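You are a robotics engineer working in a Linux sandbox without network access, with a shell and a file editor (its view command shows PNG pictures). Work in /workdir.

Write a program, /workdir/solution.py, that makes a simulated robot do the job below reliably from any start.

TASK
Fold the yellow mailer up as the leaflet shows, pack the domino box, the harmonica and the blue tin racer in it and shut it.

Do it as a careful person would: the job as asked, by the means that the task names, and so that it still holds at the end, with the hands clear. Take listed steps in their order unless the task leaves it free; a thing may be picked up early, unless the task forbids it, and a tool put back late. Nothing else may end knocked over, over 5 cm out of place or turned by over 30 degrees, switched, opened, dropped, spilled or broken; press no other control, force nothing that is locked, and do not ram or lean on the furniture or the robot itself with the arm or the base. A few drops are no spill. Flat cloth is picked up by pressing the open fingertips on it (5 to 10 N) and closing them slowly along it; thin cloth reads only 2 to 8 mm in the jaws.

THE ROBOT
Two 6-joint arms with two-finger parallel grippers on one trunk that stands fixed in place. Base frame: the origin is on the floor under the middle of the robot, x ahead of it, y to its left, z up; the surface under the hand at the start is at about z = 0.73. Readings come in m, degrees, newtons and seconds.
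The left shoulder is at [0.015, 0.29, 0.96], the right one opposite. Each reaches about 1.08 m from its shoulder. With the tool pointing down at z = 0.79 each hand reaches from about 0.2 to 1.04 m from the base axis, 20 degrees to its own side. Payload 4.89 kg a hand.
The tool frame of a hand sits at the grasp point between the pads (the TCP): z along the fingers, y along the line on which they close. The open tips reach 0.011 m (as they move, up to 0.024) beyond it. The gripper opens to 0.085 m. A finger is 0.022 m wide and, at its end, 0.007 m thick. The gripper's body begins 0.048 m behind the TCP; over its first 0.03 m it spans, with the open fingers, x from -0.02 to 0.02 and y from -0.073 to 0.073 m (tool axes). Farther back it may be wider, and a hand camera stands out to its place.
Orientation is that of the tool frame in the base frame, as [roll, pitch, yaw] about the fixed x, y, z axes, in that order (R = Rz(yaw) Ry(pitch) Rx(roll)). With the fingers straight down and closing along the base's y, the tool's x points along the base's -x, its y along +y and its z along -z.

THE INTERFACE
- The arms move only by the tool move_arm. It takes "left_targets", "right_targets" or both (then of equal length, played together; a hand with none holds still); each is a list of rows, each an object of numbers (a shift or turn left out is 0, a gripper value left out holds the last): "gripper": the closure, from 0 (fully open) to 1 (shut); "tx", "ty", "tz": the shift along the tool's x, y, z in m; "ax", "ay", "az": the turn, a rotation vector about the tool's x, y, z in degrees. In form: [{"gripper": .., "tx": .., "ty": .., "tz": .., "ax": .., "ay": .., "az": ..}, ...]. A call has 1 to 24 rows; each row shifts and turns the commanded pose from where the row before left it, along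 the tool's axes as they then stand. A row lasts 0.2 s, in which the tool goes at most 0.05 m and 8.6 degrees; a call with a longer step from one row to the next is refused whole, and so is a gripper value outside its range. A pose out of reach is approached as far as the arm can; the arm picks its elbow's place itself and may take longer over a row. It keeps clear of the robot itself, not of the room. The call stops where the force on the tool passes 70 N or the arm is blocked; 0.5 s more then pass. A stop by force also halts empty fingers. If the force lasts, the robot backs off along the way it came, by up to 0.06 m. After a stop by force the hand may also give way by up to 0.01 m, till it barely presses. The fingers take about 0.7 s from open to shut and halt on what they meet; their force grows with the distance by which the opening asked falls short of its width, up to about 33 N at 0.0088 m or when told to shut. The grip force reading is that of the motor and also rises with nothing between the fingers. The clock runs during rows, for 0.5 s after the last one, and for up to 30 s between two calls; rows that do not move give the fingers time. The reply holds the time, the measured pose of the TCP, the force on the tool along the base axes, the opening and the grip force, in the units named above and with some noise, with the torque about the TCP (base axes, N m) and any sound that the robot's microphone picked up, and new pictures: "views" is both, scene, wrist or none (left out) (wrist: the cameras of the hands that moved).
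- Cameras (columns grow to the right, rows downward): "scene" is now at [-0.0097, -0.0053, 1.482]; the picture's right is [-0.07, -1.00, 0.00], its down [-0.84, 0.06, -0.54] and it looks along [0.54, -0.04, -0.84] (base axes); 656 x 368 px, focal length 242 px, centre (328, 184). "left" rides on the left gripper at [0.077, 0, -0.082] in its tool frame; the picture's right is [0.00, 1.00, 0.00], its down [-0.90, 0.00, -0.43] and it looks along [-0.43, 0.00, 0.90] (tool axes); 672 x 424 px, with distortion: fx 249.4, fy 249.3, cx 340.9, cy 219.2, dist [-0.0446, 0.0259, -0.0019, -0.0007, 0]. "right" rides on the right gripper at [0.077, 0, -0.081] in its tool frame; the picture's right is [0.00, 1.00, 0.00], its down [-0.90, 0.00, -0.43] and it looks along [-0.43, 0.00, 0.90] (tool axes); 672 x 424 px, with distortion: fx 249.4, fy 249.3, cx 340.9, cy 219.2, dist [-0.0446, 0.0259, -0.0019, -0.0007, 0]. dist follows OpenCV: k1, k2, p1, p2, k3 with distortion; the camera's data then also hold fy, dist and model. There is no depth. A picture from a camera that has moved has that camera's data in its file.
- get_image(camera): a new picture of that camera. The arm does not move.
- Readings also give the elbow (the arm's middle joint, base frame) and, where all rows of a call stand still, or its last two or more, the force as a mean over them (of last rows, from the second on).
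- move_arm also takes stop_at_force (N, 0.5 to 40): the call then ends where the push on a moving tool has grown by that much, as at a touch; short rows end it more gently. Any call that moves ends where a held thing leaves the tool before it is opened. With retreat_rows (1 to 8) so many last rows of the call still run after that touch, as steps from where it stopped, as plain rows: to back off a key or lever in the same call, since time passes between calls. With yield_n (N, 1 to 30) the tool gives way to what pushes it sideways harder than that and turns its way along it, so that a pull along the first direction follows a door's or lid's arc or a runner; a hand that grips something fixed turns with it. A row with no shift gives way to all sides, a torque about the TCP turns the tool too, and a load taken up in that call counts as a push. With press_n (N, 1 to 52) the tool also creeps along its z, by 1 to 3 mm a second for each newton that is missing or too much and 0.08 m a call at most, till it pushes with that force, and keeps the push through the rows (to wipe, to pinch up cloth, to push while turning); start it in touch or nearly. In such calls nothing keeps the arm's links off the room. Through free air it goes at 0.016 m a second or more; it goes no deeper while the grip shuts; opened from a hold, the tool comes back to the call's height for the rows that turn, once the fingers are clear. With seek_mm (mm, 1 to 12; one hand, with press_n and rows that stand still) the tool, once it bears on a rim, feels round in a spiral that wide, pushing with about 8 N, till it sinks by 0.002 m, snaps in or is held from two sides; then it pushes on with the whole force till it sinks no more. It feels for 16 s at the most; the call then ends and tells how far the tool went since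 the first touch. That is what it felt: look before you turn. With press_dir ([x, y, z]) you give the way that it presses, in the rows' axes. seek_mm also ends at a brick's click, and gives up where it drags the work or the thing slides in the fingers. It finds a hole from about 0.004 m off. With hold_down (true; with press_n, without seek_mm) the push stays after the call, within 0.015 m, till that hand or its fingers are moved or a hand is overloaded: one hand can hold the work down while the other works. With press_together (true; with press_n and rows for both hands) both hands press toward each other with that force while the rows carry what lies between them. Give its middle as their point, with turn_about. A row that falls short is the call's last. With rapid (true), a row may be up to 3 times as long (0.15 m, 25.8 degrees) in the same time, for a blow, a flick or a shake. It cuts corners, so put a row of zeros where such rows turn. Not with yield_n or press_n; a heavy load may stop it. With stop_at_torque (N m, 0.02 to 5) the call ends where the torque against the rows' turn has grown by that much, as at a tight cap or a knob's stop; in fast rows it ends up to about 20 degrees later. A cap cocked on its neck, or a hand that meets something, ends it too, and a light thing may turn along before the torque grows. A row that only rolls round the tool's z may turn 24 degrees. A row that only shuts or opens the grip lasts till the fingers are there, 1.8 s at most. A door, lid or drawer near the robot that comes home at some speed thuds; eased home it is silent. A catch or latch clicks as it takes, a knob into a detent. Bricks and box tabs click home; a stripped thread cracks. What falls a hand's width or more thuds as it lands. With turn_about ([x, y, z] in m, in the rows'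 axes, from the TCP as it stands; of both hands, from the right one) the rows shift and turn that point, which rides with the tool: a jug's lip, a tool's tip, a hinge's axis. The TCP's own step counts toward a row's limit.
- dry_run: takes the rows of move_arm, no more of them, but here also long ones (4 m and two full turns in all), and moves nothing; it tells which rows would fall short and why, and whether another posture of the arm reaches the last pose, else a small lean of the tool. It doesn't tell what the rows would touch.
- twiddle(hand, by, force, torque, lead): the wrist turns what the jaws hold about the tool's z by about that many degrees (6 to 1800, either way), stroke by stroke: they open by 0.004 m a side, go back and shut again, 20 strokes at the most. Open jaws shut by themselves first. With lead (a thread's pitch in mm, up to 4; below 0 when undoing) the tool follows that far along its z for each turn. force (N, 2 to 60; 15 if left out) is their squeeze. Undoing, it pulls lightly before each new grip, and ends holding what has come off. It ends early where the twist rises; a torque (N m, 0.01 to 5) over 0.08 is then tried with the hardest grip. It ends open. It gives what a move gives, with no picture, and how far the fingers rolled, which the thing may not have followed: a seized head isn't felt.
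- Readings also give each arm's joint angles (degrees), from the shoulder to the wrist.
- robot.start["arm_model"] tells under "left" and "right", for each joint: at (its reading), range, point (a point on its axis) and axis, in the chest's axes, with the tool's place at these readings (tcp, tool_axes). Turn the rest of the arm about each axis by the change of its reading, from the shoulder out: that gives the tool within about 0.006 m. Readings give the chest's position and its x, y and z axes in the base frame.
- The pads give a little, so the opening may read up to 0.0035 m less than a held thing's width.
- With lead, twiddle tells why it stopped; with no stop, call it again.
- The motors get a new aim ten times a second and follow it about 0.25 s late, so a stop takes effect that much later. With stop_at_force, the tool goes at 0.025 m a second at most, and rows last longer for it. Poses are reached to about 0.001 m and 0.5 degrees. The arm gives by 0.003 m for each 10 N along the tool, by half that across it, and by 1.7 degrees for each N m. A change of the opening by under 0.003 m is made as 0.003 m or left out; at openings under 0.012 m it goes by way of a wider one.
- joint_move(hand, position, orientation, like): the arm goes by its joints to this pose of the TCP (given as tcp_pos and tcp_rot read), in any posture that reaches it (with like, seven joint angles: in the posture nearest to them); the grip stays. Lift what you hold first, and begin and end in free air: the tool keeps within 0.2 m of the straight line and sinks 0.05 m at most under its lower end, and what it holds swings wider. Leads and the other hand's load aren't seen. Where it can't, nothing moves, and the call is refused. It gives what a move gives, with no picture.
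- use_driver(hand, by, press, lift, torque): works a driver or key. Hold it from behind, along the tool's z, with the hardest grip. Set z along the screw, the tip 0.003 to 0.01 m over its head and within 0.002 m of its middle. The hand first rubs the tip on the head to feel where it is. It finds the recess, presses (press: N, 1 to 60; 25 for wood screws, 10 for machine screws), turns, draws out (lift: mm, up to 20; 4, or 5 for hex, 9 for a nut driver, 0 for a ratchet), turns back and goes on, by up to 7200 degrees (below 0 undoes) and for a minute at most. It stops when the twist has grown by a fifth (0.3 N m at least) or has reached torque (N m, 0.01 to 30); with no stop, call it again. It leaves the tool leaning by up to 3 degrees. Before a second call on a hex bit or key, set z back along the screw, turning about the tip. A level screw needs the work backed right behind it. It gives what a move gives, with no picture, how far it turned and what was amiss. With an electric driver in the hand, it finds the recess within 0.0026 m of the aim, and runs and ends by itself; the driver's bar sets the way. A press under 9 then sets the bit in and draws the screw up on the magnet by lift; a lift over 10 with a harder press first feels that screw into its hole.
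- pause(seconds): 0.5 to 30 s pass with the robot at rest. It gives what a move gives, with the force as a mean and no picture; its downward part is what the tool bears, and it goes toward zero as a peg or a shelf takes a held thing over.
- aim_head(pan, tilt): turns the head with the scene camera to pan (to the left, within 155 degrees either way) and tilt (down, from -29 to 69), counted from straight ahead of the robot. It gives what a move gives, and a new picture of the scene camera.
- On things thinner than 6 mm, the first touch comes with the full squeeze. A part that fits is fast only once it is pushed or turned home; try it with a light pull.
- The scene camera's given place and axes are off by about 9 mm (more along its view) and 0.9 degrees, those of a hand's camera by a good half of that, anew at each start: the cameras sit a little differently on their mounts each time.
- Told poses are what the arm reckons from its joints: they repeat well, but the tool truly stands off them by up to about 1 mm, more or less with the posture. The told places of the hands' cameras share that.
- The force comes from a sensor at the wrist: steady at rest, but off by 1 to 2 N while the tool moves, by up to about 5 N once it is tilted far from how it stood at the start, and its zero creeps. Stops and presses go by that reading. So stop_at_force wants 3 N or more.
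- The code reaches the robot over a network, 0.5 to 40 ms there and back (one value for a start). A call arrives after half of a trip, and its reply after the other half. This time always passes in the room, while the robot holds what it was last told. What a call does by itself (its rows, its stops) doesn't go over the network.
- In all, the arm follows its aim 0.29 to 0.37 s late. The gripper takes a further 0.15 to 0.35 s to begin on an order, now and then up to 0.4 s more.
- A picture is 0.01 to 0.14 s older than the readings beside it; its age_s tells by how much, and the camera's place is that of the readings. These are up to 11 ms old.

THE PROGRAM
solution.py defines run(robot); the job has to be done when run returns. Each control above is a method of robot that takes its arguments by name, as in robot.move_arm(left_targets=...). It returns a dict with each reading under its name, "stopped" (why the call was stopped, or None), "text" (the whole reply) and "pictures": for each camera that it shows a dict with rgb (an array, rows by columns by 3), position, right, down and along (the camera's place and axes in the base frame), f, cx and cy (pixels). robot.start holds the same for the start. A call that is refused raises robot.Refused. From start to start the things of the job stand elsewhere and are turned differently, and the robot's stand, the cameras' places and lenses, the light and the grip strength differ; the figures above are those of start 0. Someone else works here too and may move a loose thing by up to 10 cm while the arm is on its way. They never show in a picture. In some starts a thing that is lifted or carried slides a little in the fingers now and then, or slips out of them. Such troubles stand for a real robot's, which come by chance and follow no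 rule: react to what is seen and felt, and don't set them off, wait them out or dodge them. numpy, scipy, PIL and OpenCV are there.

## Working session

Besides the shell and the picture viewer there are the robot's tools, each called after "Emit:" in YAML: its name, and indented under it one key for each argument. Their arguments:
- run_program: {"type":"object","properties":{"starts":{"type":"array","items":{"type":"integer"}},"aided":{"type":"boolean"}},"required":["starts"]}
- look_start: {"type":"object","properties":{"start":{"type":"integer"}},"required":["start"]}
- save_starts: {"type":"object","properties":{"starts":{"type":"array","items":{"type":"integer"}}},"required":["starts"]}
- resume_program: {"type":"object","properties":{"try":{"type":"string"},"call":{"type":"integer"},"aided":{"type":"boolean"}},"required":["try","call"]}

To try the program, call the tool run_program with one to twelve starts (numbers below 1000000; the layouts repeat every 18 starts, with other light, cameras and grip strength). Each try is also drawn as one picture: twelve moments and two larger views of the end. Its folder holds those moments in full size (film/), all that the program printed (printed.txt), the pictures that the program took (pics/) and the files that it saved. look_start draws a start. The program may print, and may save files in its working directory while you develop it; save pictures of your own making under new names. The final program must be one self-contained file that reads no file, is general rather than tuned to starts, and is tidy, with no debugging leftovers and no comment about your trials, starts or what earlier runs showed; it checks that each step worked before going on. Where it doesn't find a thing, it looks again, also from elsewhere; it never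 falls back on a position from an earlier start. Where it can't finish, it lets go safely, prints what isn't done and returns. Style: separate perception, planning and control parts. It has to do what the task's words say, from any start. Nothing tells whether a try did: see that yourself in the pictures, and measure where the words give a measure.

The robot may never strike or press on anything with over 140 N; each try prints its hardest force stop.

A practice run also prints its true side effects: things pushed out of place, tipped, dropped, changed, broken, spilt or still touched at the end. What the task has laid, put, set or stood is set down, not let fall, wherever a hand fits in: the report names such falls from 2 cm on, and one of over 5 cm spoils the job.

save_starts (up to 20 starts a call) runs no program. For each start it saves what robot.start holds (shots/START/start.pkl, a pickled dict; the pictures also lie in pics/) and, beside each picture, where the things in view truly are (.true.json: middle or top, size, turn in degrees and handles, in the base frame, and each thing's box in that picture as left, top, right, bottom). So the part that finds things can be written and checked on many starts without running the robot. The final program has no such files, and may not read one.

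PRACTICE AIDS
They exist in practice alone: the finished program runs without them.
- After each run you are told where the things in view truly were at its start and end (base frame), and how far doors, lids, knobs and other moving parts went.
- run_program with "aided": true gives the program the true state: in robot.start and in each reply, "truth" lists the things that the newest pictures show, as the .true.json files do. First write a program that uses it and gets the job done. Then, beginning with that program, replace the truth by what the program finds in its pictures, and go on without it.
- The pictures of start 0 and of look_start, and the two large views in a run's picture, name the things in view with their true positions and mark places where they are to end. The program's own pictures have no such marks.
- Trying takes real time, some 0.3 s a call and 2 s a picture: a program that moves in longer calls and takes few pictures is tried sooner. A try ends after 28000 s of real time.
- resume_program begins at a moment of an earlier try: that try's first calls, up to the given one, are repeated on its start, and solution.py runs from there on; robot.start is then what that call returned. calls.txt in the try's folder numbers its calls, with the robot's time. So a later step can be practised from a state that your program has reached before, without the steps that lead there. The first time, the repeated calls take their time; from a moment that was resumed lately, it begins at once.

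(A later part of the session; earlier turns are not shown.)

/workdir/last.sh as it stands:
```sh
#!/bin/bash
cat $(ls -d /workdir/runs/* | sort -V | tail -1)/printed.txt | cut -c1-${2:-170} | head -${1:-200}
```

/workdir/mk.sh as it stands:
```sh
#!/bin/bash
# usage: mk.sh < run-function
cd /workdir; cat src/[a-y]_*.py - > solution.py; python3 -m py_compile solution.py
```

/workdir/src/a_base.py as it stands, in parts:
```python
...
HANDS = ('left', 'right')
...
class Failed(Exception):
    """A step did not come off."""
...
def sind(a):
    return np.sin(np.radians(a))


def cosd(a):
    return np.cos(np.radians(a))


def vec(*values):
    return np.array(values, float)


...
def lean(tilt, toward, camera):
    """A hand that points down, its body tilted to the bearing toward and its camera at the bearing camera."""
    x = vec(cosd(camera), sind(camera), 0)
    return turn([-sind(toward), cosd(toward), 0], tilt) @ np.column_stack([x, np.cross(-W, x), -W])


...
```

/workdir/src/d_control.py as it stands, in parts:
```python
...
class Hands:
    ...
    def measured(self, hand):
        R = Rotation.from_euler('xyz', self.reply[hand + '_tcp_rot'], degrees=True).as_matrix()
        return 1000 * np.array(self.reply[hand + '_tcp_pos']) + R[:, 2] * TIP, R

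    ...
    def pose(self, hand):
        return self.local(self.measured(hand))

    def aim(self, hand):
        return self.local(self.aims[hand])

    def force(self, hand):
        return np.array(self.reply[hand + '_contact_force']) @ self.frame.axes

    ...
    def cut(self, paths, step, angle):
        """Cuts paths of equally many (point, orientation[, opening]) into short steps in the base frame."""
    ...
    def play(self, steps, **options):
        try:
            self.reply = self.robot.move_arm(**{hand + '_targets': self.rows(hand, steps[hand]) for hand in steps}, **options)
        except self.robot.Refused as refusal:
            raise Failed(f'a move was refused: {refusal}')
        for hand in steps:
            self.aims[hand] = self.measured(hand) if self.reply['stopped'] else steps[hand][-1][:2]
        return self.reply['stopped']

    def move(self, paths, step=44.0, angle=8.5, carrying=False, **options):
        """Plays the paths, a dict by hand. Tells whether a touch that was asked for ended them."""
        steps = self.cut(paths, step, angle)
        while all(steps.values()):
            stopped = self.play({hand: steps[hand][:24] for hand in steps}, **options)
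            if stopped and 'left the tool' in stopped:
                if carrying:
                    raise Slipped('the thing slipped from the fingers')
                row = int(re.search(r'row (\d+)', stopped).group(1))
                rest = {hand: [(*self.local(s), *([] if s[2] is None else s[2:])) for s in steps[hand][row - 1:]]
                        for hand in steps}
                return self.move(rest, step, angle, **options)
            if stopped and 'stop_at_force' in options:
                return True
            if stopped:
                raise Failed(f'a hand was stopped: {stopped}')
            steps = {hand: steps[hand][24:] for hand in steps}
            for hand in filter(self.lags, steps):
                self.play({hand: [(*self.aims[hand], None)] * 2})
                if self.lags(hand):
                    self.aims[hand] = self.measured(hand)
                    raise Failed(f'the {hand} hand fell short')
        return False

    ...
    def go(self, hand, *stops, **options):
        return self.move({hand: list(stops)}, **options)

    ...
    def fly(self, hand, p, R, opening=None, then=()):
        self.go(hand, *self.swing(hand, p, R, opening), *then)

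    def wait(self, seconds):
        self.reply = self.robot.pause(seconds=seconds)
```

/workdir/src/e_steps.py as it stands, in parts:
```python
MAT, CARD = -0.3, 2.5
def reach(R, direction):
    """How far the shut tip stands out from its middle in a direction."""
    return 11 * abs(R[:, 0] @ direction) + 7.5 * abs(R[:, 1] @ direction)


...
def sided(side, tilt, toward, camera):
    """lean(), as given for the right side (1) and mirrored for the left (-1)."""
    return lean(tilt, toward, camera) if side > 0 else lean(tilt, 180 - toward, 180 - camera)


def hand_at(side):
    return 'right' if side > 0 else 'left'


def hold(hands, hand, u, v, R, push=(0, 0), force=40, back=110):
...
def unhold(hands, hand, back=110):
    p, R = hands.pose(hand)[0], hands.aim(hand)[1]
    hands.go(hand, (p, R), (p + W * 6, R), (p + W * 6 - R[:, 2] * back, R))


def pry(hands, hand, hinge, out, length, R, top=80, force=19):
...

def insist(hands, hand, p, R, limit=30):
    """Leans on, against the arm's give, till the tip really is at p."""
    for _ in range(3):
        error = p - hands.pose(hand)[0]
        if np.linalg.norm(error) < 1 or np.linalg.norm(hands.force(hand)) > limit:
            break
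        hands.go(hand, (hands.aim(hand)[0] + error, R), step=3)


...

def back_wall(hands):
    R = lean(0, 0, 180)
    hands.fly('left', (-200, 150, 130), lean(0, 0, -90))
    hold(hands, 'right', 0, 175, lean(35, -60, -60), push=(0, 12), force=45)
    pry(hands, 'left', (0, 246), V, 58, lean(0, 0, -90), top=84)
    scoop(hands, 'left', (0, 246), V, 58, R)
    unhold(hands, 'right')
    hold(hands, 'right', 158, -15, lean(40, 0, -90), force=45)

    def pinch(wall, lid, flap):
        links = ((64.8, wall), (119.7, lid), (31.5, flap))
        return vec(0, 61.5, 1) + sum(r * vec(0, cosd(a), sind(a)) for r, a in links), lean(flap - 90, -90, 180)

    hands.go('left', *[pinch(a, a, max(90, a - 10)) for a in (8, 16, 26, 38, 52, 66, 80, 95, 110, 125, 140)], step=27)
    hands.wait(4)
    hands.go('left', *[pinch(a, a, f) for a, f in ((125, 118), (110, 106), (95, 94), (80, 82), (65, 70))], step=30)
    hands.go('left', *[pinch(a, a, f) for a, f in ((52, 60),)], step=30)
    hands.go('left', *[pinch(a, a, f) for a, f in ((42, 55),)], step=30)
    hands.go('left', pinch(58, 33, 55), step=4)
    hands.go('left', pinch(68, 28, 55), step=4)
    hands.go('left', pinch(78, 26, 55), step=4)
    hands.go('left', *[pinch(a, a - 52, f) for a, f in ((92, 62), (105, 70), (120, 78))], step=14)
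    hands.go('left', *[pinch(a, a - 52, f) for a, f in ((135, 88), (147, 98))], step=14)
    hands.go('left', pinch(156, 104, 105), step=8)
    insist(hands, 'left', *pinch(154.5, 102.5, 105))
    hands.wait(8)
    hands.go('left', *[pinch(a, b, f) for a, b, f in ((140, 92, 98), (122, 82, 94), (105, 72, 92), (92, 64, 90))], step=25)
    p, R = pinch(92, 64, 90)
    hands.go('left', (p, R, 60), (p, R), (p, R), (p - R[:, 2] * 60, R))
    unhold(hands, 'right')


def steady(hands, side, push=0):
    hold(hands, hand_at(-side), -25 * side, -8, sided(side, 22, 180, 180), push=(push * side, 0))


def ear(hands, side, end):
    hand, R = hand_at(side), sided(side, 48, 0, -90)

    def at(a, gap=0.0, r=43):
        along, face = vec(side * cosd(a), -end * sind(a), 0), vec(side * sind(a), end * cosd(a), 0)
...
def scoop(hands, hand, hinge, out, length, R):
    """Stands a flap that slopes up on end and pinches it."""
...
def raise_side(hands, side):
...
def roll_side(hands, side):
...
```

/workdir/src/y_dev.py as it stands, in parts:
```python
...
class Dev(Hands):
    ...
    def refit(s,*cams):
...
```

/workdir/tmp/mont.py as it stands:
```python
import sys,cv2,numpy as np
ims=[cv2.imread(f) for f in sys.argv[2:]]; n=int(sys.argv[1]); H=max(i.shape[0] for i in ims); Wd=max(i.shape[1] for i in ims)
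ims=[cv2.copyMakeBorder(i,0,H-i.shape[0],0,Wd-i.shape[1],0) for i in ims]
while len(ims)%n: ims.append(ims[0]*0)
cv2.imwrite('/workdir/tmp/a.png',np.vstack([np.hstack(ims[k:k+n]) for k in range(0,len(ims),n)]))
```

```bash
cd /workdir && python3 - <<'E'
s=open('src/e_steps.py').read()
a=s.index('def pry'); b=s.index('def insist')
new='''def pry(hands, hand, hinge, out, length, R, top=80, force=23):
    """Presses the side of the finger tips on a flat flap's edge and takes the edge up by friction."""
    hinge, tip = vec(*hinge, MAT - 0.7), reach(R, out)
    edge = hinge + out * (length + tip)
    hands.fly(hand, edge + out * 6 + W * 90, R, 0, then=[(edge + out * 6 + W * 4, R)])
    for _ in range(4):
        depth = (force - 5) / hands.STIFFNESS
        hands.go(hand, (edge + out * 6, R), (edge + out * 2, R), (edge - out * depth, R), step=3)
        for _ in range(5):
            missing = force - hands.force(hand) @ out
            if abs(missing) < 2:
                break
            depth += np.clip(missing / 3.2, -3, 4)
            hands.go(hand, (edge - out * depth, R), step=3)
        radius = length - depth
        arc = [(hinge + out * (tip + radius * cosd(a)) + W * radius * sind(a), R)
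               for a in [3, 6, 9, 12, 16, 20, 25, 30, *np.linspace(36, top, 7)]]
        hands.go(hand, *arc[:7])
        if hands.force(hand) @ out > 6:
            break
        hands.go(hand, (edge + out * 6 + W * 30, R), (edge + out * 6 + W * 4, R))
    else:
        raise Failed('a flap would not lift')
    hands.go(hand, *arc[7:])
    p = hands.pose(hand)[0]
    hands.go(hand, (p, R), (p + out * 2 + W * 12, R))


'''
s=s[:a]+new+s[b:]
a=s.index('def back_wall'); b=s.index('def steady')
new='''def back_wall(hands):
    R = lean(0, 0, 180)
    hands.fly('left', (-200, 150, 130), lean(0, 0, -90))
    hold(hands, 'right', 0, 175, lean(35, -60, -60), push=(0, 12), force=45)
    pry(hands, 'left', (0, 246), V, 58, lean(0, 0, -90), top=84)
    scoop(hands, 'left', (0, 246), V, 58, R)
    unhold(hands, 'right')
    hold(hands, 'right', 158, -15, lean(40, 0, -90), force=45)

    def pinch(a):
        flap = np.clip(a - 10, 90, 108)
        return vec(0, 61.5 + 184.5 * cosd(a) + 31.5 * cosd(flap), 1 + 184.5 * sind(a) + 31.5 * sind(flap)), lean(flap - 90, -90, 180)

    hands.go('left', *map(pinch, (8, 16, 26, 38, 52, 66, 80, 95, 110, 125, 138)), step=27)
    hands.wait(3)
    hands.go('left', *map(pinch, (125, 110, 95, 80)), step=30)
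    p = pinch(80)[0]
    hands.go('left', (p, R, 60), (p, R), (p, R), (p + W * 60, R))
    hands.go('left', (vec(-230, 150, 270), R, 0))
    unhold(hands, 'right')
    hold(hands, 'right', 62, -33, lean(14, 0, -90), push=(0, 6), force=45)
    R = lean(45, 115, 115)

    def at(a, r=52):
        face = vec(0, sind(a), -cosd(a))
        return vec(45, 61.5 + r * cosd(a), 1.25 + r * sind(a)) + face * (CARD / 2 + reach(R, face)), R

    hands.fly('left', (-230, 150, 60), R, 0, then=[(vec(20, 150, 45), R)])
    hands.go('left', (vec(45, 110, 45), R), at(75), step=14)
    hands.go('left', *map(at, (90, 100, 110)), step=10)
    hands.go('left', *map(at, (120, 130)), step=10)
    hands.go('left', *map(at, (140, 150, 158)), step=10, views='both')
    insist(hands, 'left', *at(157))
    hands.wait(8)
    hands.go('left', *map(at, (140, 122, 105, 87, 75)), (vec(0, 190, 35), R), step=25)
    hands.go('left', (vec(-230, 190, 60), R))
    unhold(hands, 'right')


'''
open('src/e_steps.py','w').write(s[:a]+new+s[b:])
E
./mk.sh <<'E'
@guard
def run(h):
    h.refit(); h.watch=['bw','l','tf','lbe','fw']; h.quiet=False
    back_wall(h); h.quiet=True
    h.fly('left',(-200,-20,220),lean(0,0,-150))
    h.refit('scene','left')
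E
```

```text
(no output)
```

Emit:
resume_program:
  try: "runs/019_start14"
  call: 21
  aided: true

```text
start 14: the program ran to its end; ended at 135 s after 44 calls; force stops 0; side effects: none; picture: runs/022_start14/film.png
truly, at the start (base frame, m): yellow mailer middle [0.44, 0.213, 0.731], turned -91.0 degrees; domino box middle [0.547, -0.209, 0.748], turned -55.0 degrees; yellow mailer inside top [0.444, 0.213, 0.733], turned -91.0 degrees; harmonica middle [0.692, -0.12, 0.748], turned -54.0 degrees; blue tin racer middle [0.624, -0.162, 0.748], turned -64.0 degrees; posting board middle [0.607, -0.173, 0.734], turned -58.0 degrees; yellow mailer right inner wall middle [0.438, 0.005, 0.731], turned to 0.0 degrees (shut 90.0, open 0.0); yellow mailer left lid wing middle [0.628, 0.327, 0.731], turned to 0.0 degrees (shut 90.0, open 0.0); yellow mailer lid middle [0.626, 0.211, 0.731], turned to -0.0 degrees (shut 90.0, open 0.0); yellow mailer tuck flap middle [0.715, 0.21, 0.731], turned to -0.0 degrees (shut 90.0, open 0.0); yellow mailer left back ear middle [0.534, 0.339, 0.731], turned to 0.0 degrees (shut 90.0, open 0.0); yellow mailer back wall middle [0.534, 0.212, 0.731], turned to -0.0 degrees (shut 90.0, open 0.0); yellow mailer right wall top middle [0.438, 0.041, 0.731], turned to 0.0 degrees (shut 90.0, open 0.0); mailer leaflet middle [0.902, 0.213, 0.863], turned -85.0 degrees; yellow mailer right back ear middle [0.531, 0.084, 0.731], turned to 0.0 degrees (shut 90.0, open 0.0); yellow mailer right lid wing middle [0.626, 0.094, 0.731], turned to 0.0 degrees (shut 90.0, open 0.0)
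truly, at the end (base frame, m): yellow mailer middle [0.438, 0.215, 0.731], turned -91.0 degrees; domino box middle [0.547, -0.209, 0.748], turned -55.0 degrees; yellow mailer inside top [0.442, 0.215, 0.733], turned -91.0 degrees; blue tin racer middle [0.624, -0.162, 0.748], turned -64.0 degrees; yellow mailer right front ear middle [0.361, 0.093, 0.763], turned to -32.7 degrees (shut 90.0, open 0.0); yellow mailer front wall middle [0.377, 0.215, 0.764], turned to 90.9 degrees (shut 90.0, open 0.0); yellow mailer right outer wall middle [0.437, 0.079, 0.732], turned to 0.2 degrees (shut 90.0, open 0.0); yellow mailer right lid wing middle [0.547, 0.097, 0.837], turned to -1.4 degrees (shut 90.0, open 0.0); yellow mailer right back ear middle [0.518, 0.092, 0.762], turned to -39.6 degrees (shut 90.0, open 0.0); yellow mailer right wall top middle [0.436, 0.043, 0.732], turned to 0.1 degrees (shut 90.0, open 0.0); yellow mailer back wall middle [0.502, 0.214, 0.764], turned to 86.7 degrees (shut 90.0, open 0.0); yellow mailer lid middle [0.547, 0.213, 0.837], turned to -43.7 degrees (shut 90.0, open 0.0); yellow mailer right inner wall middle [0.436, 0.008, 0.732], turned to 0.4 degrees (shut 90.0, open 0.0); yellow mailer left lid wing middle [0.549, 0.329, 0.838], turned to 0.4 degrees (shut 90.0, open 0.0); yellow mailer left front ear middle [0.364, 0.339, 0.763], turned to -32.7 degrees (shut 90.0, open 0.0); yellow mailer tuck flap middle [0.61, 0.212, 0.9], turned to 5.0 degrees (shut 90.0, open 0.0)
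truly, parts that move: yellow mailer right inner wall turns from 90 (shut) to 0 (open) degrees: 0 at the start, 0 to 0.4 on the way, 0.4 at the end; yellow mailer left lid wing turns from 90 (shut) to 0 (open) degrees: 0 at the start, 0 to 0.4 on the way, 0.4 at the end; yellow mailer lid turns from 90 (shut) to 0 (open) degrees: -0 at the start, -83.3 to 6.6 on the way, -43.7 at the end; yellow mailer tuck flap turns from 90 (shut) to 0 (open) degrees: -0 at the start, -32.1 to 90.9 on the way, 5 at the end; yellow mailer left back ear turns from 90 (shut) to 0 (open) degrees: 0 at the start, -71.5 to 0.1 on the way, -39.6 at the end; yellow mailer back wall turns from 90 (shut) to 0 (open) degrees: -0 at the start, -0.1 to 159 on the way, 86.7 at the end; yellow mailer right wall top turns from 90 (shut) to 0 (open) degrees: 0 at the start, 0 to 0.3 on the way, 0.1 at the end; yellow mailer right back ear turns from 90 (shut) to 0 (open) degrees: 0 at the start, -71.5 to 0.1 on the way, -39.6 at the end
] w0   bw=-0 l=0 tf=89 lbe=0 fw=91
hold      80.6 r [158.1 -15.7   5.1] e [-0.9  3.6 17.1] F [-2.  2. 45.] w0   bw=-0 l=0 tf=89 lbe=0 fw=91
back_wall 85.2 l [ -0.1 -86.5 152.8] e [-0.1 -1.2 -1.6] F [-1.  0.  3.] w3   bw=134 l=7 tf=-32 fw=91
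wait      88.7 l [ -0.1 -86.1 153.3] e [-0.1 -0.7 -1.1] F [-0.  0.  2.] w3   bw=134 l=6 tf=-32 fw=91
wait      88.7 r [158.2 -15.8   5.1] e [-0.8  3.5 17.1] F [-2.  2. 44.] w0   bw=134 l=6 tf=-32 fw=91
back_wall 91.0 l [  0.5  93.1 213.6] e [ 0.5 -0.5 -0.6] F [-1. -0.  3.] w3   bw=78 l=3 tf=9 lbe=-0 fw=91
back_wall 93.8 l [  0.6  92.3 272.3] e [ 0.6 -1.2 -1.9] F [ 0. -0. -0.] w60   bw=71 l=1 tf=6 fw=91
back_wall 96.4 l [-228.4  150.2  268.9] e [ 1.6  0.2 -1.1] F [ 0. -0.  0.] w0   bw=71 l=1 tf=6 fw=91
unhold    98.0 r [228.7 -16.3  94.8] e [-0.2 -0.4 -0.5] F [-1. -2.  1.] w0   bw=71 l=1 tf=6 fw=91
hold      100.0 r [ 62.  -34.3  10.5] e [ 0.  -1.3  0.5] F [ 0. -1.  2.] w0   bw=71 l=1 fw=91
hold      101.8 r [ 62.  -33.3   2.6] e [-0.  -2.4 14.1] F [  7. -13.  34.] w0   bw=71 l=1 fw=91
hold      102.9 r [ 62.  -33.2   2.5] e [-2.1 -0.1 17.4] F [ 2. -8. 39.] w0   bw=71 l=1 fw=91
hold      103.7 r [ 62.  -33.3   2.5] e [-2.8  0.5 19.1] F [-0. -6. 43.] w0   bw=71 l=1 fw=91
back_wall 108.3 l [ 20.1 149.6  43.9] e [ 0.1 -0.4 -1.1] F [-0.  0. -2.] w0   bw=71 l=1 tf=6 lbe=-0 fw=91
back_wall 111.0 l [46.1 86.3 47.2] e [ 1.1 -1.3 -0.9] F [-1.  2. -2.] w0   bw=74 l=1 tf=6 lbe=-0 fw=91
back_wall 112.8 l [45.9 51.7 51.9] e [ 0.9  0.3 -1. ] F [-1.  5. -3.] w0   bw=108 l=-4 tf=6 lbe=-0 fw=91
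back_wall 114.2 l [45.6 34.1 44.2] e [0.6 2.9 0.5] F [-2. 11. -0.] w0   bw=125 l=-34 tf=6 lbe=-0 fw=91
back_wall 115.4 l [45.9 23.1 34.4] e [0.9 7.2 7.2] F [-1. 16. 20.] w0   bw=142 l=-62 tf=5 fw=91
insist    116.8 l [45.6 19.4 29. ] e [ 1.5 10.3  8.3] F [ 4. 22. 22.] w0   bw=151 l=-74 tf=5 lbe=-41 fw=91
wait      125.3 l [45.  14.9 24.9] e [0.9 5.8 4.2] F [ 1. 15. 12.] w0   bw=159 l=-83 tf=5 lbe=-72 fw=91
wait      125.3 r [ 61.9 -33.4   2.5] e [-2.9  0.4 19.1] F [ 0. -7. 43.] w0   bw=159 l=-83 tf=5 lbe=-72 fw=91
back_wall 127.9 l [  1.8 189.1  34.2] e [ 1.8 -0.9 -0.8] F [-0.  0. -2.] w0   bw=87 l=-44 tf=5 fw=91
back_wall 130.6 l [-227.1  190.2   59. ] e [ 2.9  0.2 -1. ] F [-1.  1. -2.] w0   bw=87 l=-44 lbe=-40 fw=91
unhold    132.2 r [ 88.6 -34.9 115.1] e [ 0.1 -1.5 -0.2] F [-0. -1.  0.] w0   bw=87 l=-44 lbe=-40 fw=91
TRUTH (array([-2.4, -1.2,  1. ]), -91.0, 0) rfe=-33 fw=91 row=0 rlw=-1 rbe=-40 rwt=0 bw=87 l=-44 riw=0 llw=0 lfe=-33 tf=5 liw=-0
```

```bash
cd /workdir && tail -3 runs/022_start14/calls.txt; ./last.sh 16 130; ./mk.sh <<'E'
@guard
def run(h):
    h.refit('scene','left'); h.watch=['fw','bw','rfe','rbe','lfe','lbe']; h.quiet=True
    for side in (1,-1):
        steady(h,side)
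        for end in (-1,1): ear(h,side,end)
        unhold(h,hand_at(-side))
        h.fly(hand_at(-side),(-200*side,-20,150),lean(0,0,-90))
        h.refit()
    h.watch=['fw','bw','lfe','lbe','low','lwt','liw']
    steady(h,-1,7)
    raise_side(h,-1); h.refit('scene','left'); h.quiet=False
    roll_side(h,-1)
    unhold(h,'right')
    h.refit('scene','left','right')
E
```

```text
63 135.4 s move_arm
64 135.4 s get_image
65 135.4 s get_image
TRUTH (array([-213.,  439.,    1.]), -91.0, 0) bw=0 rfe=-33 l=-0 fw=91 lbe=0 rbe=0 llw=-0 rlw=0 tf=-0 row=0 low=0 rwt=-0
back_wall 46.8 l [-199.2  150.5  129.3] e [ 0.8  0.5 -0.7] F [ 0. -0.  0.] w0   l=-0 lbe=0 fw=91
hold      50.1 r [ -0.2 173.8  14.8] e [-0.2 -1.2  0.3] F [ 0. -2.  0.] w0   bw=0 l=-0 tf=-0 lbe=0 fw=91
hold      52.1 r [ -0.8 175.7   8.7] e [-0.8 -3.5 15.7] F [  6. -13.  29.] w0   bw=-0 l=0 tf=0 lbe=0 fw=91
hold      53.1 r [ -0.8 175.7   8.8] e [-2.5 -3.3 20.6] F [  2. -14.  37.] w0   bw=-0 l=0 tf=0 lbe=0 fw=91
hold      53.9 r [ -0.8 175.7   8.8] e [-3.2 -2.6 23. ] F [  0. -11.  41.] w0   bw=-0 l=0 tf=0 lbe=0 fw=91
pry       57.2 l [  1.3 320.3   2.3] e [ 1.3 -0.7 -0.7] F [-0.  0.  0.] w0   bw=-0 l=0 tf=0 lbe=0 fw=91
pry       59.2 l [  1.5 317.6   0.9] e [1.5 8.8 1.9] F [ 2. 26. -0.] w0   bw=-0 l=0 tf=1 lbe=0 fw=91
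pry       60.0 l [  1.5 317.6   0.9] e [1.5 8.  1.9] F [ 2. 25.  0.] w0   bw=-0 l=0 tf=1 lbe=0 fw=91
pry       62.0 l [  1.7 311.9  25.3] e [1.7 7.2 4.1] F [ 3. 21.  5.] w0   bw=-0 l=0 tf=26 lbe=0 fw=91
pry       64.2 l [  0.8 262.5  49.9] e [ 0.8  0.1 -1.4] F [-0.  3. -1.] w0   bw=-0 l=0 tf=88 lbe=0 fw=91
pry       65.2 l [  1.9 263.2  61.1] e [ 1.1 -1.3 -0.8] F [ 0. -0.  0.] w0   bw=-0 l=0 tf=43 lbe=0 fw=91
scoop     68.4 l [  1.1 278.9   8.8] e [ 1.1 -1.1 -1.2] F [ 0. -0.  0.] w60   bw=-0 l=0 tf=43 lbe=0 fw=91
scoop     69.8 l [  1.1 232.1  23.2] e [ 1.1 -0.2 -1.6] F [1. 2. 0.] w60   bw=-0 l=0 tf=77 lbe=0 fw=91
scoop     71.2 l [  1.1 247.5  31.3] e [ 1.1  1.5 -1.7] F [-0.  7. -0.] w3   bw=-0 l=0 tf=91 lbe=0 fw=91
unhold    72.8 r [ 30.8 120.  104.3] e [ 0.  -1.1 -0.5] F [ 0. -1. -0.] w0   bw=-0 l=0 tf=89 lbe=0 fw=91
```

Emit:
resume_program:
  try: "runs/022_start14"
  call: 63
  aided: true

```text
start 14: the program ran to its end; ended at 270 s after 66 calls; force stops 0; side effects: none; picture: runs/023_start14/film.png
truly, at the start (base frame, m): yellow mailer middle [0.44, 0.213, 0.731], turned -91.0 degrees; domino box middle [0.547, -0.209, 0.748], turned -55.0 degrees; yellow mailer inside top [0.444, 0.213, 0.733], turned -91.0 degrees; harmonica middle [0.692, -0.12, 0.748], turned -54.0 degrees; blue tin racer middle [0.624, -0.162, 0.748], turned -64.0 degrees; posting board middle [0.607, -0.173, 0.734], turned -58.0 degrees; yellow mailer right inner wall middle [0.438, 0.005, 0.731], turned to 0.0 degrees (shut 90.0, open 0.0); yellow mailer left lid wing middle [0.628, 0.327, 0.731], turned to 0.0 degrees (shut 90.0, open 0.0); yellow mailer lid middle [0.626, 0.211, 0.731], turned to -0.0 degrees (shut 90.0, open 0.0); yellow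 mailer tuck flap middle [0.715, 0.21, 0.731], turned to -0.0 degrees (shut 90.0, open 0.0); yellow mailer left back ear middle [0.534, 0.339, 0.731], turned to 0.0 degrees (shut 90.0, open 0.0); yellow mailer back wall middle [0.534, 0.212, 0.731], turned to -0.0 degrees (shut 90.0, open 0.0); yellow mailer right wall top middle [0.438, 0.041, 0.731], turned to 0.0 degrees (shut 90.0, open 0.0); mailer leaflet middle [0.902, 0.213, 0.863], turned -85.0 degrees; yellow mailer right back ear middle [0.531, 0.084, 0.731], turned to 0.0 degrees (shut 90.0, open 0.0); yellow mailer right lid wing middle [0.626, 0.094, 0.731], turned to 0.0 degrees (shut 90.0, open 0.0)
truly, at the end (base frame, m): yellow mailer middle [0.44, 0.219, 0.731], turned -91.0 degrees; domino box middle [0.547, -0.209, 0.748], turned -55.0 degrees; yellow mailer inside top [0.444, 0.219, 0.733], turned -91.0 degrees; harmonica middle [0.692, -0.12, 0.748], turned -54.0 degrees; blue tin racer middle [0.624, -0.162, 0.748], turned -64.0 degrees; yellow mailer left inner wall middle [0.442, 0.339, 0.805], turned to 72.1 degrees (shut 90.0, open 0.0); yellow mailer left wall top middle [0.442, 0.365, 0.785], turned to 25.7 degrees (shut 90.0, open 0.0); yellow mailer left front ear middle [0.405, 0.32, 0.765], turned to 89.6 degrees (shut 90.0, open 0.0); yellow mailer left back ear middle [0.479, 0.32, 0.766], turned to 87.6 degrees (shut 90.0, open 0.0); yellow mailer right front ear middle [0.402, 0.12, 0.765], turned to 89.3 degrees (shut 90.0, open 0.0); yellow mailer right back ear middle [0.476, 0.119, 0.766], turned to 90.9 degrees (shut 90.0, open 0.0); yellow mailer left lid wing middle [0.558, 0.333, 0.834], turned to 0.4 degrees (shut 90.0, open 0.0); yellow mailer left outer wall middle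 [0.442, 0.343, 0.757], turned to 50.0 degrees (shut 90.0, open 0.0); yellow mailer right lid wing middle [0.555, 0.101, 0.834], turned to -1.3 degrees (shut 90.0, open 0.0); yellow mailer lid middle [0.556, 0.217, 0.834], turned to -44.0 degrees (shut 90.0, open 0.0); yellow mailer front wall middle [0.376, 0.22, 0.764], turned to 85.7 degrees (shut 90.0, open 0.0)
truly, parts that move: yellow mailer right inner wall turns from 90 (shut) to 0 (open) degrees: 0 at the start, 0 to 0.4 on the way, 0.3 at the end; yellow mailer left lid wing turns from 90 (shut) to 0 (open) degrees: 0 at the start, 0 to 0.4 on the way, 0.4 at the end; yellow mailer lid turns from 90 (shut) to 0 (open) degrees: -0 at the start, -83.3 to 6.6 on the way, -44 at the end; yellow mailer tuck flap turns from 90 (shut) to 0 (open) degrees: -0 at the start, -32.1 to 90.9 on the way, 5 at the end; yellow mailer left back ear turns from 90 (shut) to 0 (open) degrees: 0 at the start, -71.5 to 149.3 on the way, 87.6 at the end; yellow mailer back wall turns from 90 (shut) to 0 (open) degrees: -0 at the start, -0.1 to 159 on the way, 83 at the end; yellow mailer right wall top turns from 90 (shut) to 0 (open) degrees: 0 at the start, 0 to 0.3 on the way, 0 at the end; yellow mailer right back ear turns from 90 (shut) to 0 (open) degrees: 0 at the start, -71.5 to 155.2 on the way, 90.9 at the end
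196.4 l [-67.6 -35.2  13.5] e [-0.4 -2.1  0.5] F [1. 2. 1.] w0   fw=86 bw=82 rfe=89 rbe=91 lfe=158 lbe=-40
wait      196.4 r [24.2 -6.3  6.6] e [-2.6  4.5 18.4] F [ 1. -2. 39.] w0   fw=86 bw=82 rfe=89 rbe=91 lfe=158 lbe=-40
wait      210.9 l [-67.4  30.3  13.2] e [-0.2 -2.9  0.2] F [ 1. -0.  1.] w0   fw=86 bw=81 rfe=89 rbe=91 lfe=93 lbe=149
wait      210.9 r [24.2 -6.2  6.6] e [-2.6  4.5 18.4] F [ 0.  0. 38.] w0   fw=86 bw=81 rfe=89 rbe=91 lfe=93 lbe=149
TRUTH (array([-0.3,  1. ,  1. ]), -91.0, 0) liw=-0 lwt=-0 low=0 lbe=88 lfe=93 llw=0 rfe=89 riw=0 rwt=0 rlw=-1 rbe=91 row=0
TRUTH (array([-1. ,  0.3,  1. ]), -91.0, 0) fw=86 rfe=89 rbe=91 bw=81 liw=30 row=0 lwt=1 lfe=93 rwt=0 lbe=88 llw=0 l=-44
roll_side 248.7 l [-243.3   -1.6   75.5] e [-0.3 -1.6  1.2] F [-1.  1. -0.] w63   fw=86 bw=81 lfe=93 lbe=88 low=40 lwt=1 liw=30
roll_side 251.9 l [-152.6   -1.8  112.9] e [-0.8 -1.8 -0.4] F [-0.  0.  0.] w63   fw=86 bw=81 lfe=93 lbe=88 low=67 lwt=3 liw=43
roll_side 253.5 l [-113.    -2.2   98.7] e [-0.9 -2.2 -0.4] F [-1. -1.  1.] w63   fw=86 bw=81 lfe=93 lbe=88 low=78 lwt=6 liw=60
roll_side 255.3 l [-95.3  -2.6  69.2] e [-0.3 -2.6 -0.1] F [-0.  1.  1.] w58   fw=86 bw=81 lfe=93 lbe=88 low=82 lwt=11 liw=88
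roll_side 256.8 l [-92.   -2.4  56.3] e [-0.  -2.4 -0.2] F [0. 0. 2.] w52   fw=86 bw=81 lfe=93 lbe=88 low=83 lwt=11 liw=104
move      259.7 l [-90.1  -0.8  45.5] e [ 0.9 -0.8 -0.4] F [ 2. -1.  3.] w44   fw=86 bw=82 lfe=93 lbe=89 low=86 lwt=9 liw=118
roll_side 259.7 l [-90.1  -0.8  45.5] e [ 0.9 -0.8 -0.4] F [ 2. -1.  3.] w44   fw=86 bw=82 lfe=93 lbe=89 low=86 lwt=9 liw=118
roll_side 260.9 l [-92.7  -0.6  36.7] e [-0.2 -0.6 -0.5] F [2. 0. 2.] w33   fw=86 bw=83 lfe=91 lbe=90 low=90 lwt=9 liw=133
roll_side 262.1 l [-98.3  -0.5  33. ] e [-2.8 -0.5  1.9] F [-8. -2.  8.] w18   fw=86 bw=83 lfe=90 lbe=90 low=90 lwt=32 liw=130
roll_side 263.4 l [-101.8   -0.1   30.5] e [-2.  -0.1  0.2] F [-3. -0.  1.] w9   fw=86 bw=83 lfe=90 lbe=90 low=90 lwt=54 liw=125
roll_side 266.2 l [-100.5   -0.3   31. ] e [-0.8 -0.3  0.7] F [ 1. -0.  1.] w40   fw=86 bw=83 lfe=90 lbe=89 low=89 lwt=40 liw=112
roll_side 267.5 l [-98.5  -1.2 129.3] e [ 1.2 -1.2 -1. ] F [ 1. -0. -0.] w40   fw=86 bw=83 lfe=90 lbe=88 low=50 lwt=26 liw=72
unhold    270.2 r [ 65.8  -1.4 132.6] e [0. 0. 0.] F [-0. -1. -0.] w0   fw=86 bw=83 lfe=90 lbe=88 low=50 lwt=26 liw=72
FAILED the right hand fell short
TRUTH (array([-3.2,  1.3,  1. ]), -91.0, 0) liw=72 lwt=26 lfe=90 lbe=88 rfe=89 rbe=91 llw=0 low=50 rlw=-1 l=-44 fw=86 bw=83
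```

```bash
cd /workdir && ls runs/023_start14/pics | tail -16 | grep png; tail -22 runs/023_start14/calls.txt | tr '\n' ';'; python3 tmp/mont.py 2 $(ls runs/023_start14/pics/*.png | tail -6 | head -4)
```

```text
142_scene.png
143_left.png
151_left.png
154_left.png
154_scene.png
159_scene.png
160_left.png
161_right.png
108 243.4 s move_arm;109 245.4 s move_arm;110 247.1 s move_arm;111 247.1 s get_image;112 247.1 s get_image;113 248.7 s move_arm;114 251.9 s move_arm;115 253.5 s move_arm;116 255.3 s move_arm;117 256.8 s move_arm;118 258.5 s move_arm;119 259.7 s move_arm;120 260.9 s move_arm;121 262.1 s move_arm;122 263.4 s move_arm;123 266.2 s move_arm;124 267.5 s move_arm;125 269.2 s move_arm;126 270.2 s move_arm;127 270.2 s get_image;128 270.2 s get_image;129 270.2 s get_image;
```

View /workdir/tmp/a.png

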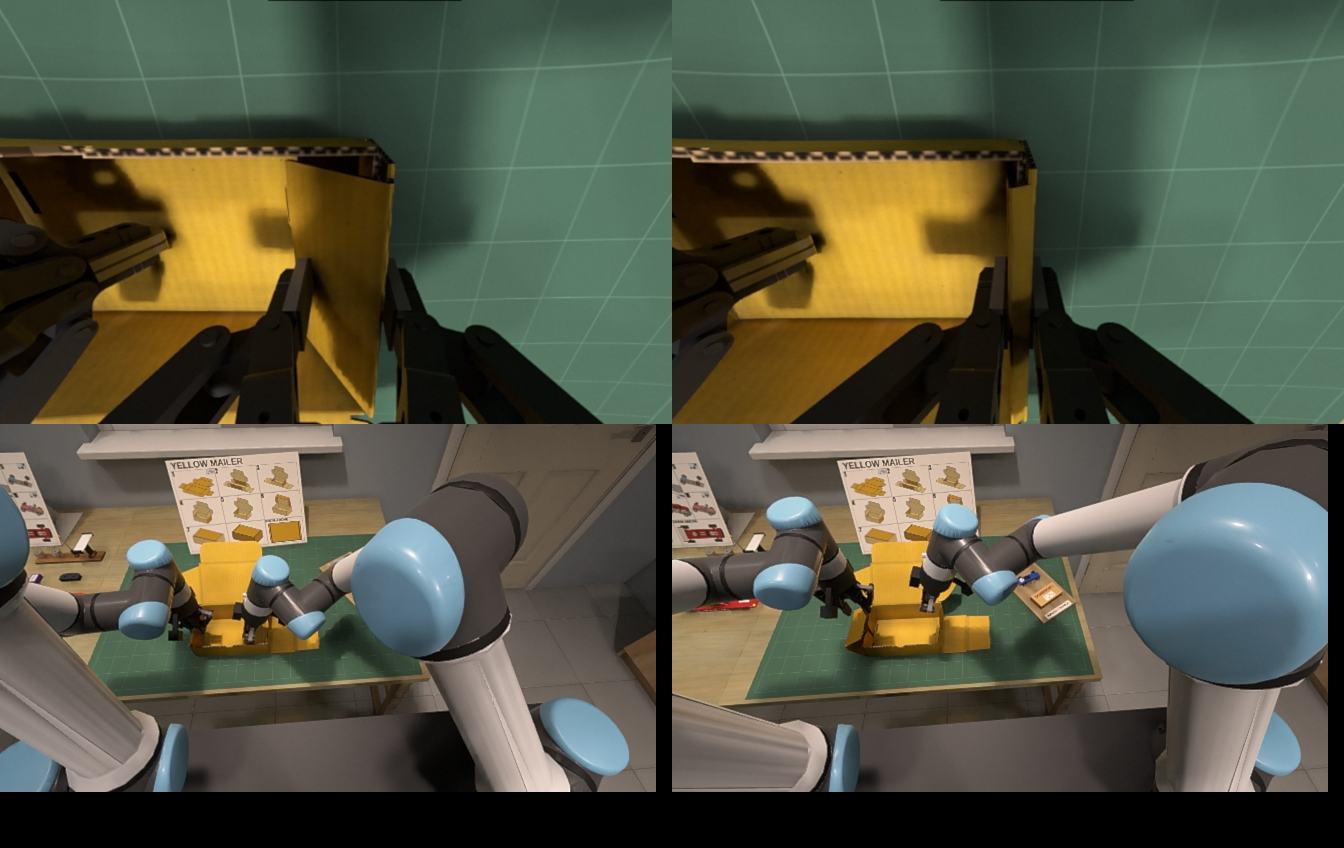

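```bash
cd /workdir && python3 - <<'E'
s=open('src/d_control.py').read()
s=s.replace('''        for hand in steps:
            self.aims[hand] = self.measured(hand) if self.reply['stopped'] else steps[hand][-1][:2]
''','''        self.aims.update({hand: steps[hand][-1][:2] for hand in steps})
        if self.reply['stopped']:
            self.aims = {hand: self.measured(hand) for hand in HANDS}
''')
s=s.replace('''        steps = self.cut(paths, step, angle)
        while''','''        steps, resting = self.cut(paths, step, angle), {hand: self.aim(hand) for hand in HANDS if hand not in paths}
        while''')
s=s.replace('''                return self.move(rest, step, angle, **options)''','''                for hand in resting:
                    self.go(hand, resting[hand], step=5)
                return self.move(rest, step, angle, **options)''')
open('src/d_control.py','w').write(s)
E
./mk.sh <<'E'
@guard
def run(h):
    h.refit('scene','left'); h.watch=['fw','bw','lfe','lbe','low','lwt','liw']
    p,R=h.pose('left'); R=sided(-1,0,0,-90); p=vec(-100,0,30)
    h.go('left',(p,R,0),step=2)
    for z in (26,22,18): h.go('left',(vec(-100,0,z),R),step=2)
    h.go('left',(vec(-100,0,18),R,12),(vec(-100,0,18),R),(vec(-100,0,18),R))
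    h.go('left',(vec(-100,0,14),R),step=2)
    h.go('left',(vec(-100,0,14),R,0),(vec(-100,0,14),R),(vec(-100,0,14),R))
    for z in (10,6): h.go('left',(vec(-100,0,z),R),step=2)
    h.go('left',(vec(-100,0,8),R,20),(vec(-100,0,8),R),(vec(-100,0,8),R))
    h.go('left',(vec(-100,0,8),R,50),(vec(-100,0,8),R),(vec(-100,0,8),R))
    h.refit('scene','left')
E
```

```text
(no output)
```

Emit:
resume_program:
  try: "runs/023_start14"
  call: 122
  aided: true

```text
start 14: the program ran to its end; ended at 272 s after 11 calls; force stops 0; side effects: toy box is still touched; toy box left side is still touched; toy box left inner is still touched; picture: runs/024_start14/film.png
truly, at the start (base frame, m): yellow mailer middle [0.44, 0.213, 0.731], turned -91.0 degrees; domino box middle [0.547, -0.209, 0.748], turned -55.0 degrees; yellow mailer inside top [0.444, 0.213, 0.733], turned -91.0 degrees; harmonica middle [0.692, -0.12, 0.748], turned -54.0 degrees; blue tin racer middle [0.624, -0.162, 0.748], turned -64.0 degrees; posting board middle [0.607, -0.173, 0.734], turned -58.0 degrees; yellow mailer right inner wall middle [0.438, 0.005, 0.731], turned to 0.0 degrees (shut 90.0, open 0.0); yellow mailer left lid wing middle [0.628, 0.327, 0.731], turned to 0.0 degrees (shut 90.0, open 0.0); yellow mailer lid middle [0.626, 0.211, 0.731], turned to -0.0 degrees (shut 90.0, open 0.0); yellow mailer tuck flap middle [0.715, 0.21, 0.731], turned to -0.0 degrees (shut 90.0, open 0.0); yellow mailer left back ear middle [0.534, 0.339, 0.731], turned to 0.0 degrees (shut 90.0, open 0.0); yellow mailer back wall middle [0.534, 0.212, 0.731], turned to -0.0 degrees (shut 90.0, open 0.0); yellow mailer right wall top middle [0.438, 0.041, 0.731], turned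 to 0.0 degrees (shut 90.0, open 0.0); mailer leaflet middle [0.902, 0.213, 0.863], turned -85.0 degrees; yellow mailer right back ear middle [0.531, 0.084, 0.731], turned to 0.0 degrees (shut 90.0, open 0.0); yellow mailer right lid wing middle [0.626, 0.094, 0.731], turned to 0.0 degrees (shut 90.0, open 0.0)
truly, at the end (base frame, m): yellow mailer middle [0.44, 0.218, 0.731], turned -91.0 degrees; yellow mailer inside top [0.444, 0.218, 0.733], turned -91.0 degrees; yellow mailer left wall top middle [0.442, 0.318, 0.799], turned to 52.3 degrees (shut 90.0, open 0.0); yellow mailer left inner wall middle [0.442, 0.312, 0.769], turned to 121.1 degrees (shut 90.0, open 0.0); yellow mailer left outer wall middle [0.442, 0.321, 0.764], turned to 90.3 degrees (shut 90.0, open 0.0); yellow mailer left front ear middle [0.406, 0.319, 0.765], turned to 90.0 degrees (shut 90.0, open 0.0); yellow mailer front wall middle [0.376, 0.219, 0.764], turned to 85.7 degrees (shut 90.0, open 0.0); yellow mailer right front ear middle [0.402, 0.119, 0.765], turned to 89.3 degrees (shut 90.0, open 0.0); yellow mailer right back ear middle [0.476, 0.118, 0.766], turned to 90.9 degrees (shut 90.0, open 0.0); yellow mailer back wall middle [0.505, 0.217, 0.764], turned to 83.1 degrees (shut 90.0, open 0.0); yellow mailer right outer wall middle [0.437, 0.082, 0.732], turned to 0.0 degrees (shut 90.0, open 0.0); yellow mailer left lid wing middle [0.559, 0.332, 0.834], turned to 0.4 degrees (shut 90.0, open 0.0); yellow mailer right wall top middle [0.437, 0.046, 0.732], turned to 0.0 degrees (shut 90.0, open 0.0); yellow mailer lid middle [0.556, 0.216, 0.834], turned to -44.0 degrees (shut 90.0, open 0.0); yellow mailer right inner wall middle [0.436, 0.011, 0.732], turned to 0.3 degrees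 (shut 90.0, open 0.0); yellow mailer tuck flap middle [0.623, 0.215, 0.892], turned to 4.9 degrees (shut 90.0, open 0.0)
truly, parts that move: yellow mailer right inner wall turns from 90 (shut) to 0 (open) degrees: 0 at the start, 0 to 0.4 on the way, 0.3 at the end; yellow mailer left lid wing turns from 90 (shut) to 0 (open) degrees: 0 at the start, 0 to 0.4 on the way, 0.4 at the end; yellow mailer lid turns from 90 (shut) to 0 (open) degrees: -0 at the start, -44 to -0 on the way, -44 at the end; yellow mailer tuck flap turns from 90 (shut) to 0 (open) degrees: -0 at the start, -0 to 5 on the way, 4.9 at the end; yellow mailer left back ear turns from 90 (shut) to 0 (open) degrees: 0 at the start, -39.6 to 149.3 on the way, 89.9 at the end; yellow mailer back wall turns from 90 (shut) to 0 (open) degrees: -0 at the start, -0 to 86.7 on the way, 83.1 at the end; yellow mailer right wall top turns from 90 (shut) to 0 (open) degrees: 0 at the start, 0 to 0.1 on the way, 0 at the end; yellow mailer right back ear turns from 90 (shut) to 0 (open) degrees: 0 at the start, -39.6 to 155.2 on the way, 90.9 at the end
TRUTH (array([-218.,  440.,    1.]), -91.0, 0) lwt=54 liw=125 low=90 lfe=90 lbe=90 fw=86 rfe=89 rbe=91 bw=83 row=0 llw=0 rwt=0 l=-44
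run       264.2 l [-99.5  -0.8  30.1] e [ 0.5 -0.8  0.1] F [-4. -2.  6.] w9   fw=86 bw=83 lfe=90 lbe=90 low=90 lwt=57 liw=122
run       265.2 l [-99.4  -0.7  30. ] e [ 0.6 -0.7  4. ] F [-3. -5. 13.] w9   fw=86 bw=83 lfe=90 lbe=90 low=90 lwt=58 liw=121
run       266.2 l [-99.5  -0.7  29.9] e [ 0.5 -0.7  7.9] F [-2. -6. 27.] w9   fw=86 bw=83 lfe=90 lbe=90 low=90 lwt=59 liw=121
run       267.2 l [-99.4  -0.7  29.8] e [ 0.6 -0.7 11.8] F [-2. -8. 37.] w9   fw=86 bw=83 lfe=90 lbe=90 low=90 lwt=60 liw=120
run       271.5 l [-99.   -0.8  30. ] e [0. 0. 0.] F [-2.  0.  0.] w13   fw=86 bw=83 lfe=90 lbe=90 low=90 lwt=52 liw=121
FAILED the left hand fell short
TRUTH (array([-0.4,  0.4,  1. ]), -91.0, 0) lwt=52 liw=121 low=90 lfe=90 lbe=90 fw=86 rfe=89 rbe=91 bw=83 row=0 llw=0 rwt=0 l=-44 riw=0 tf=5
```

```bash
cd /workdir && ./mk.sh <<'E'
@guard
def run(h):
    h.refit('scene','left'); h.watch=['fw','bw','lfe','lbe','low','lwt','liw']
    R=sided(-1,0,0,-90); p=vec(-99.5,0,30)
    h.go('left',(p,R,14),(p,R),(p,R)); print(h.reply['text'][:1500]); print(list(h.reply))
    for z in (24,18,12,6): h.go('left',(vec(-99.5,0,z),R),step=2)
    p=vec(-99.5,0,6)
    h.go('left',(p,R,0),(p,R),(p,R))
    h.go('left',(p-W*8,R),step=2)
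    try: h.go('left',(p-W*8,R,14),(p-W*8,R),(p-W*8,R))
    finally: print(h.reply['text'][:700])
    h.refit('scene','left')
E
```

```text
(no output)
```

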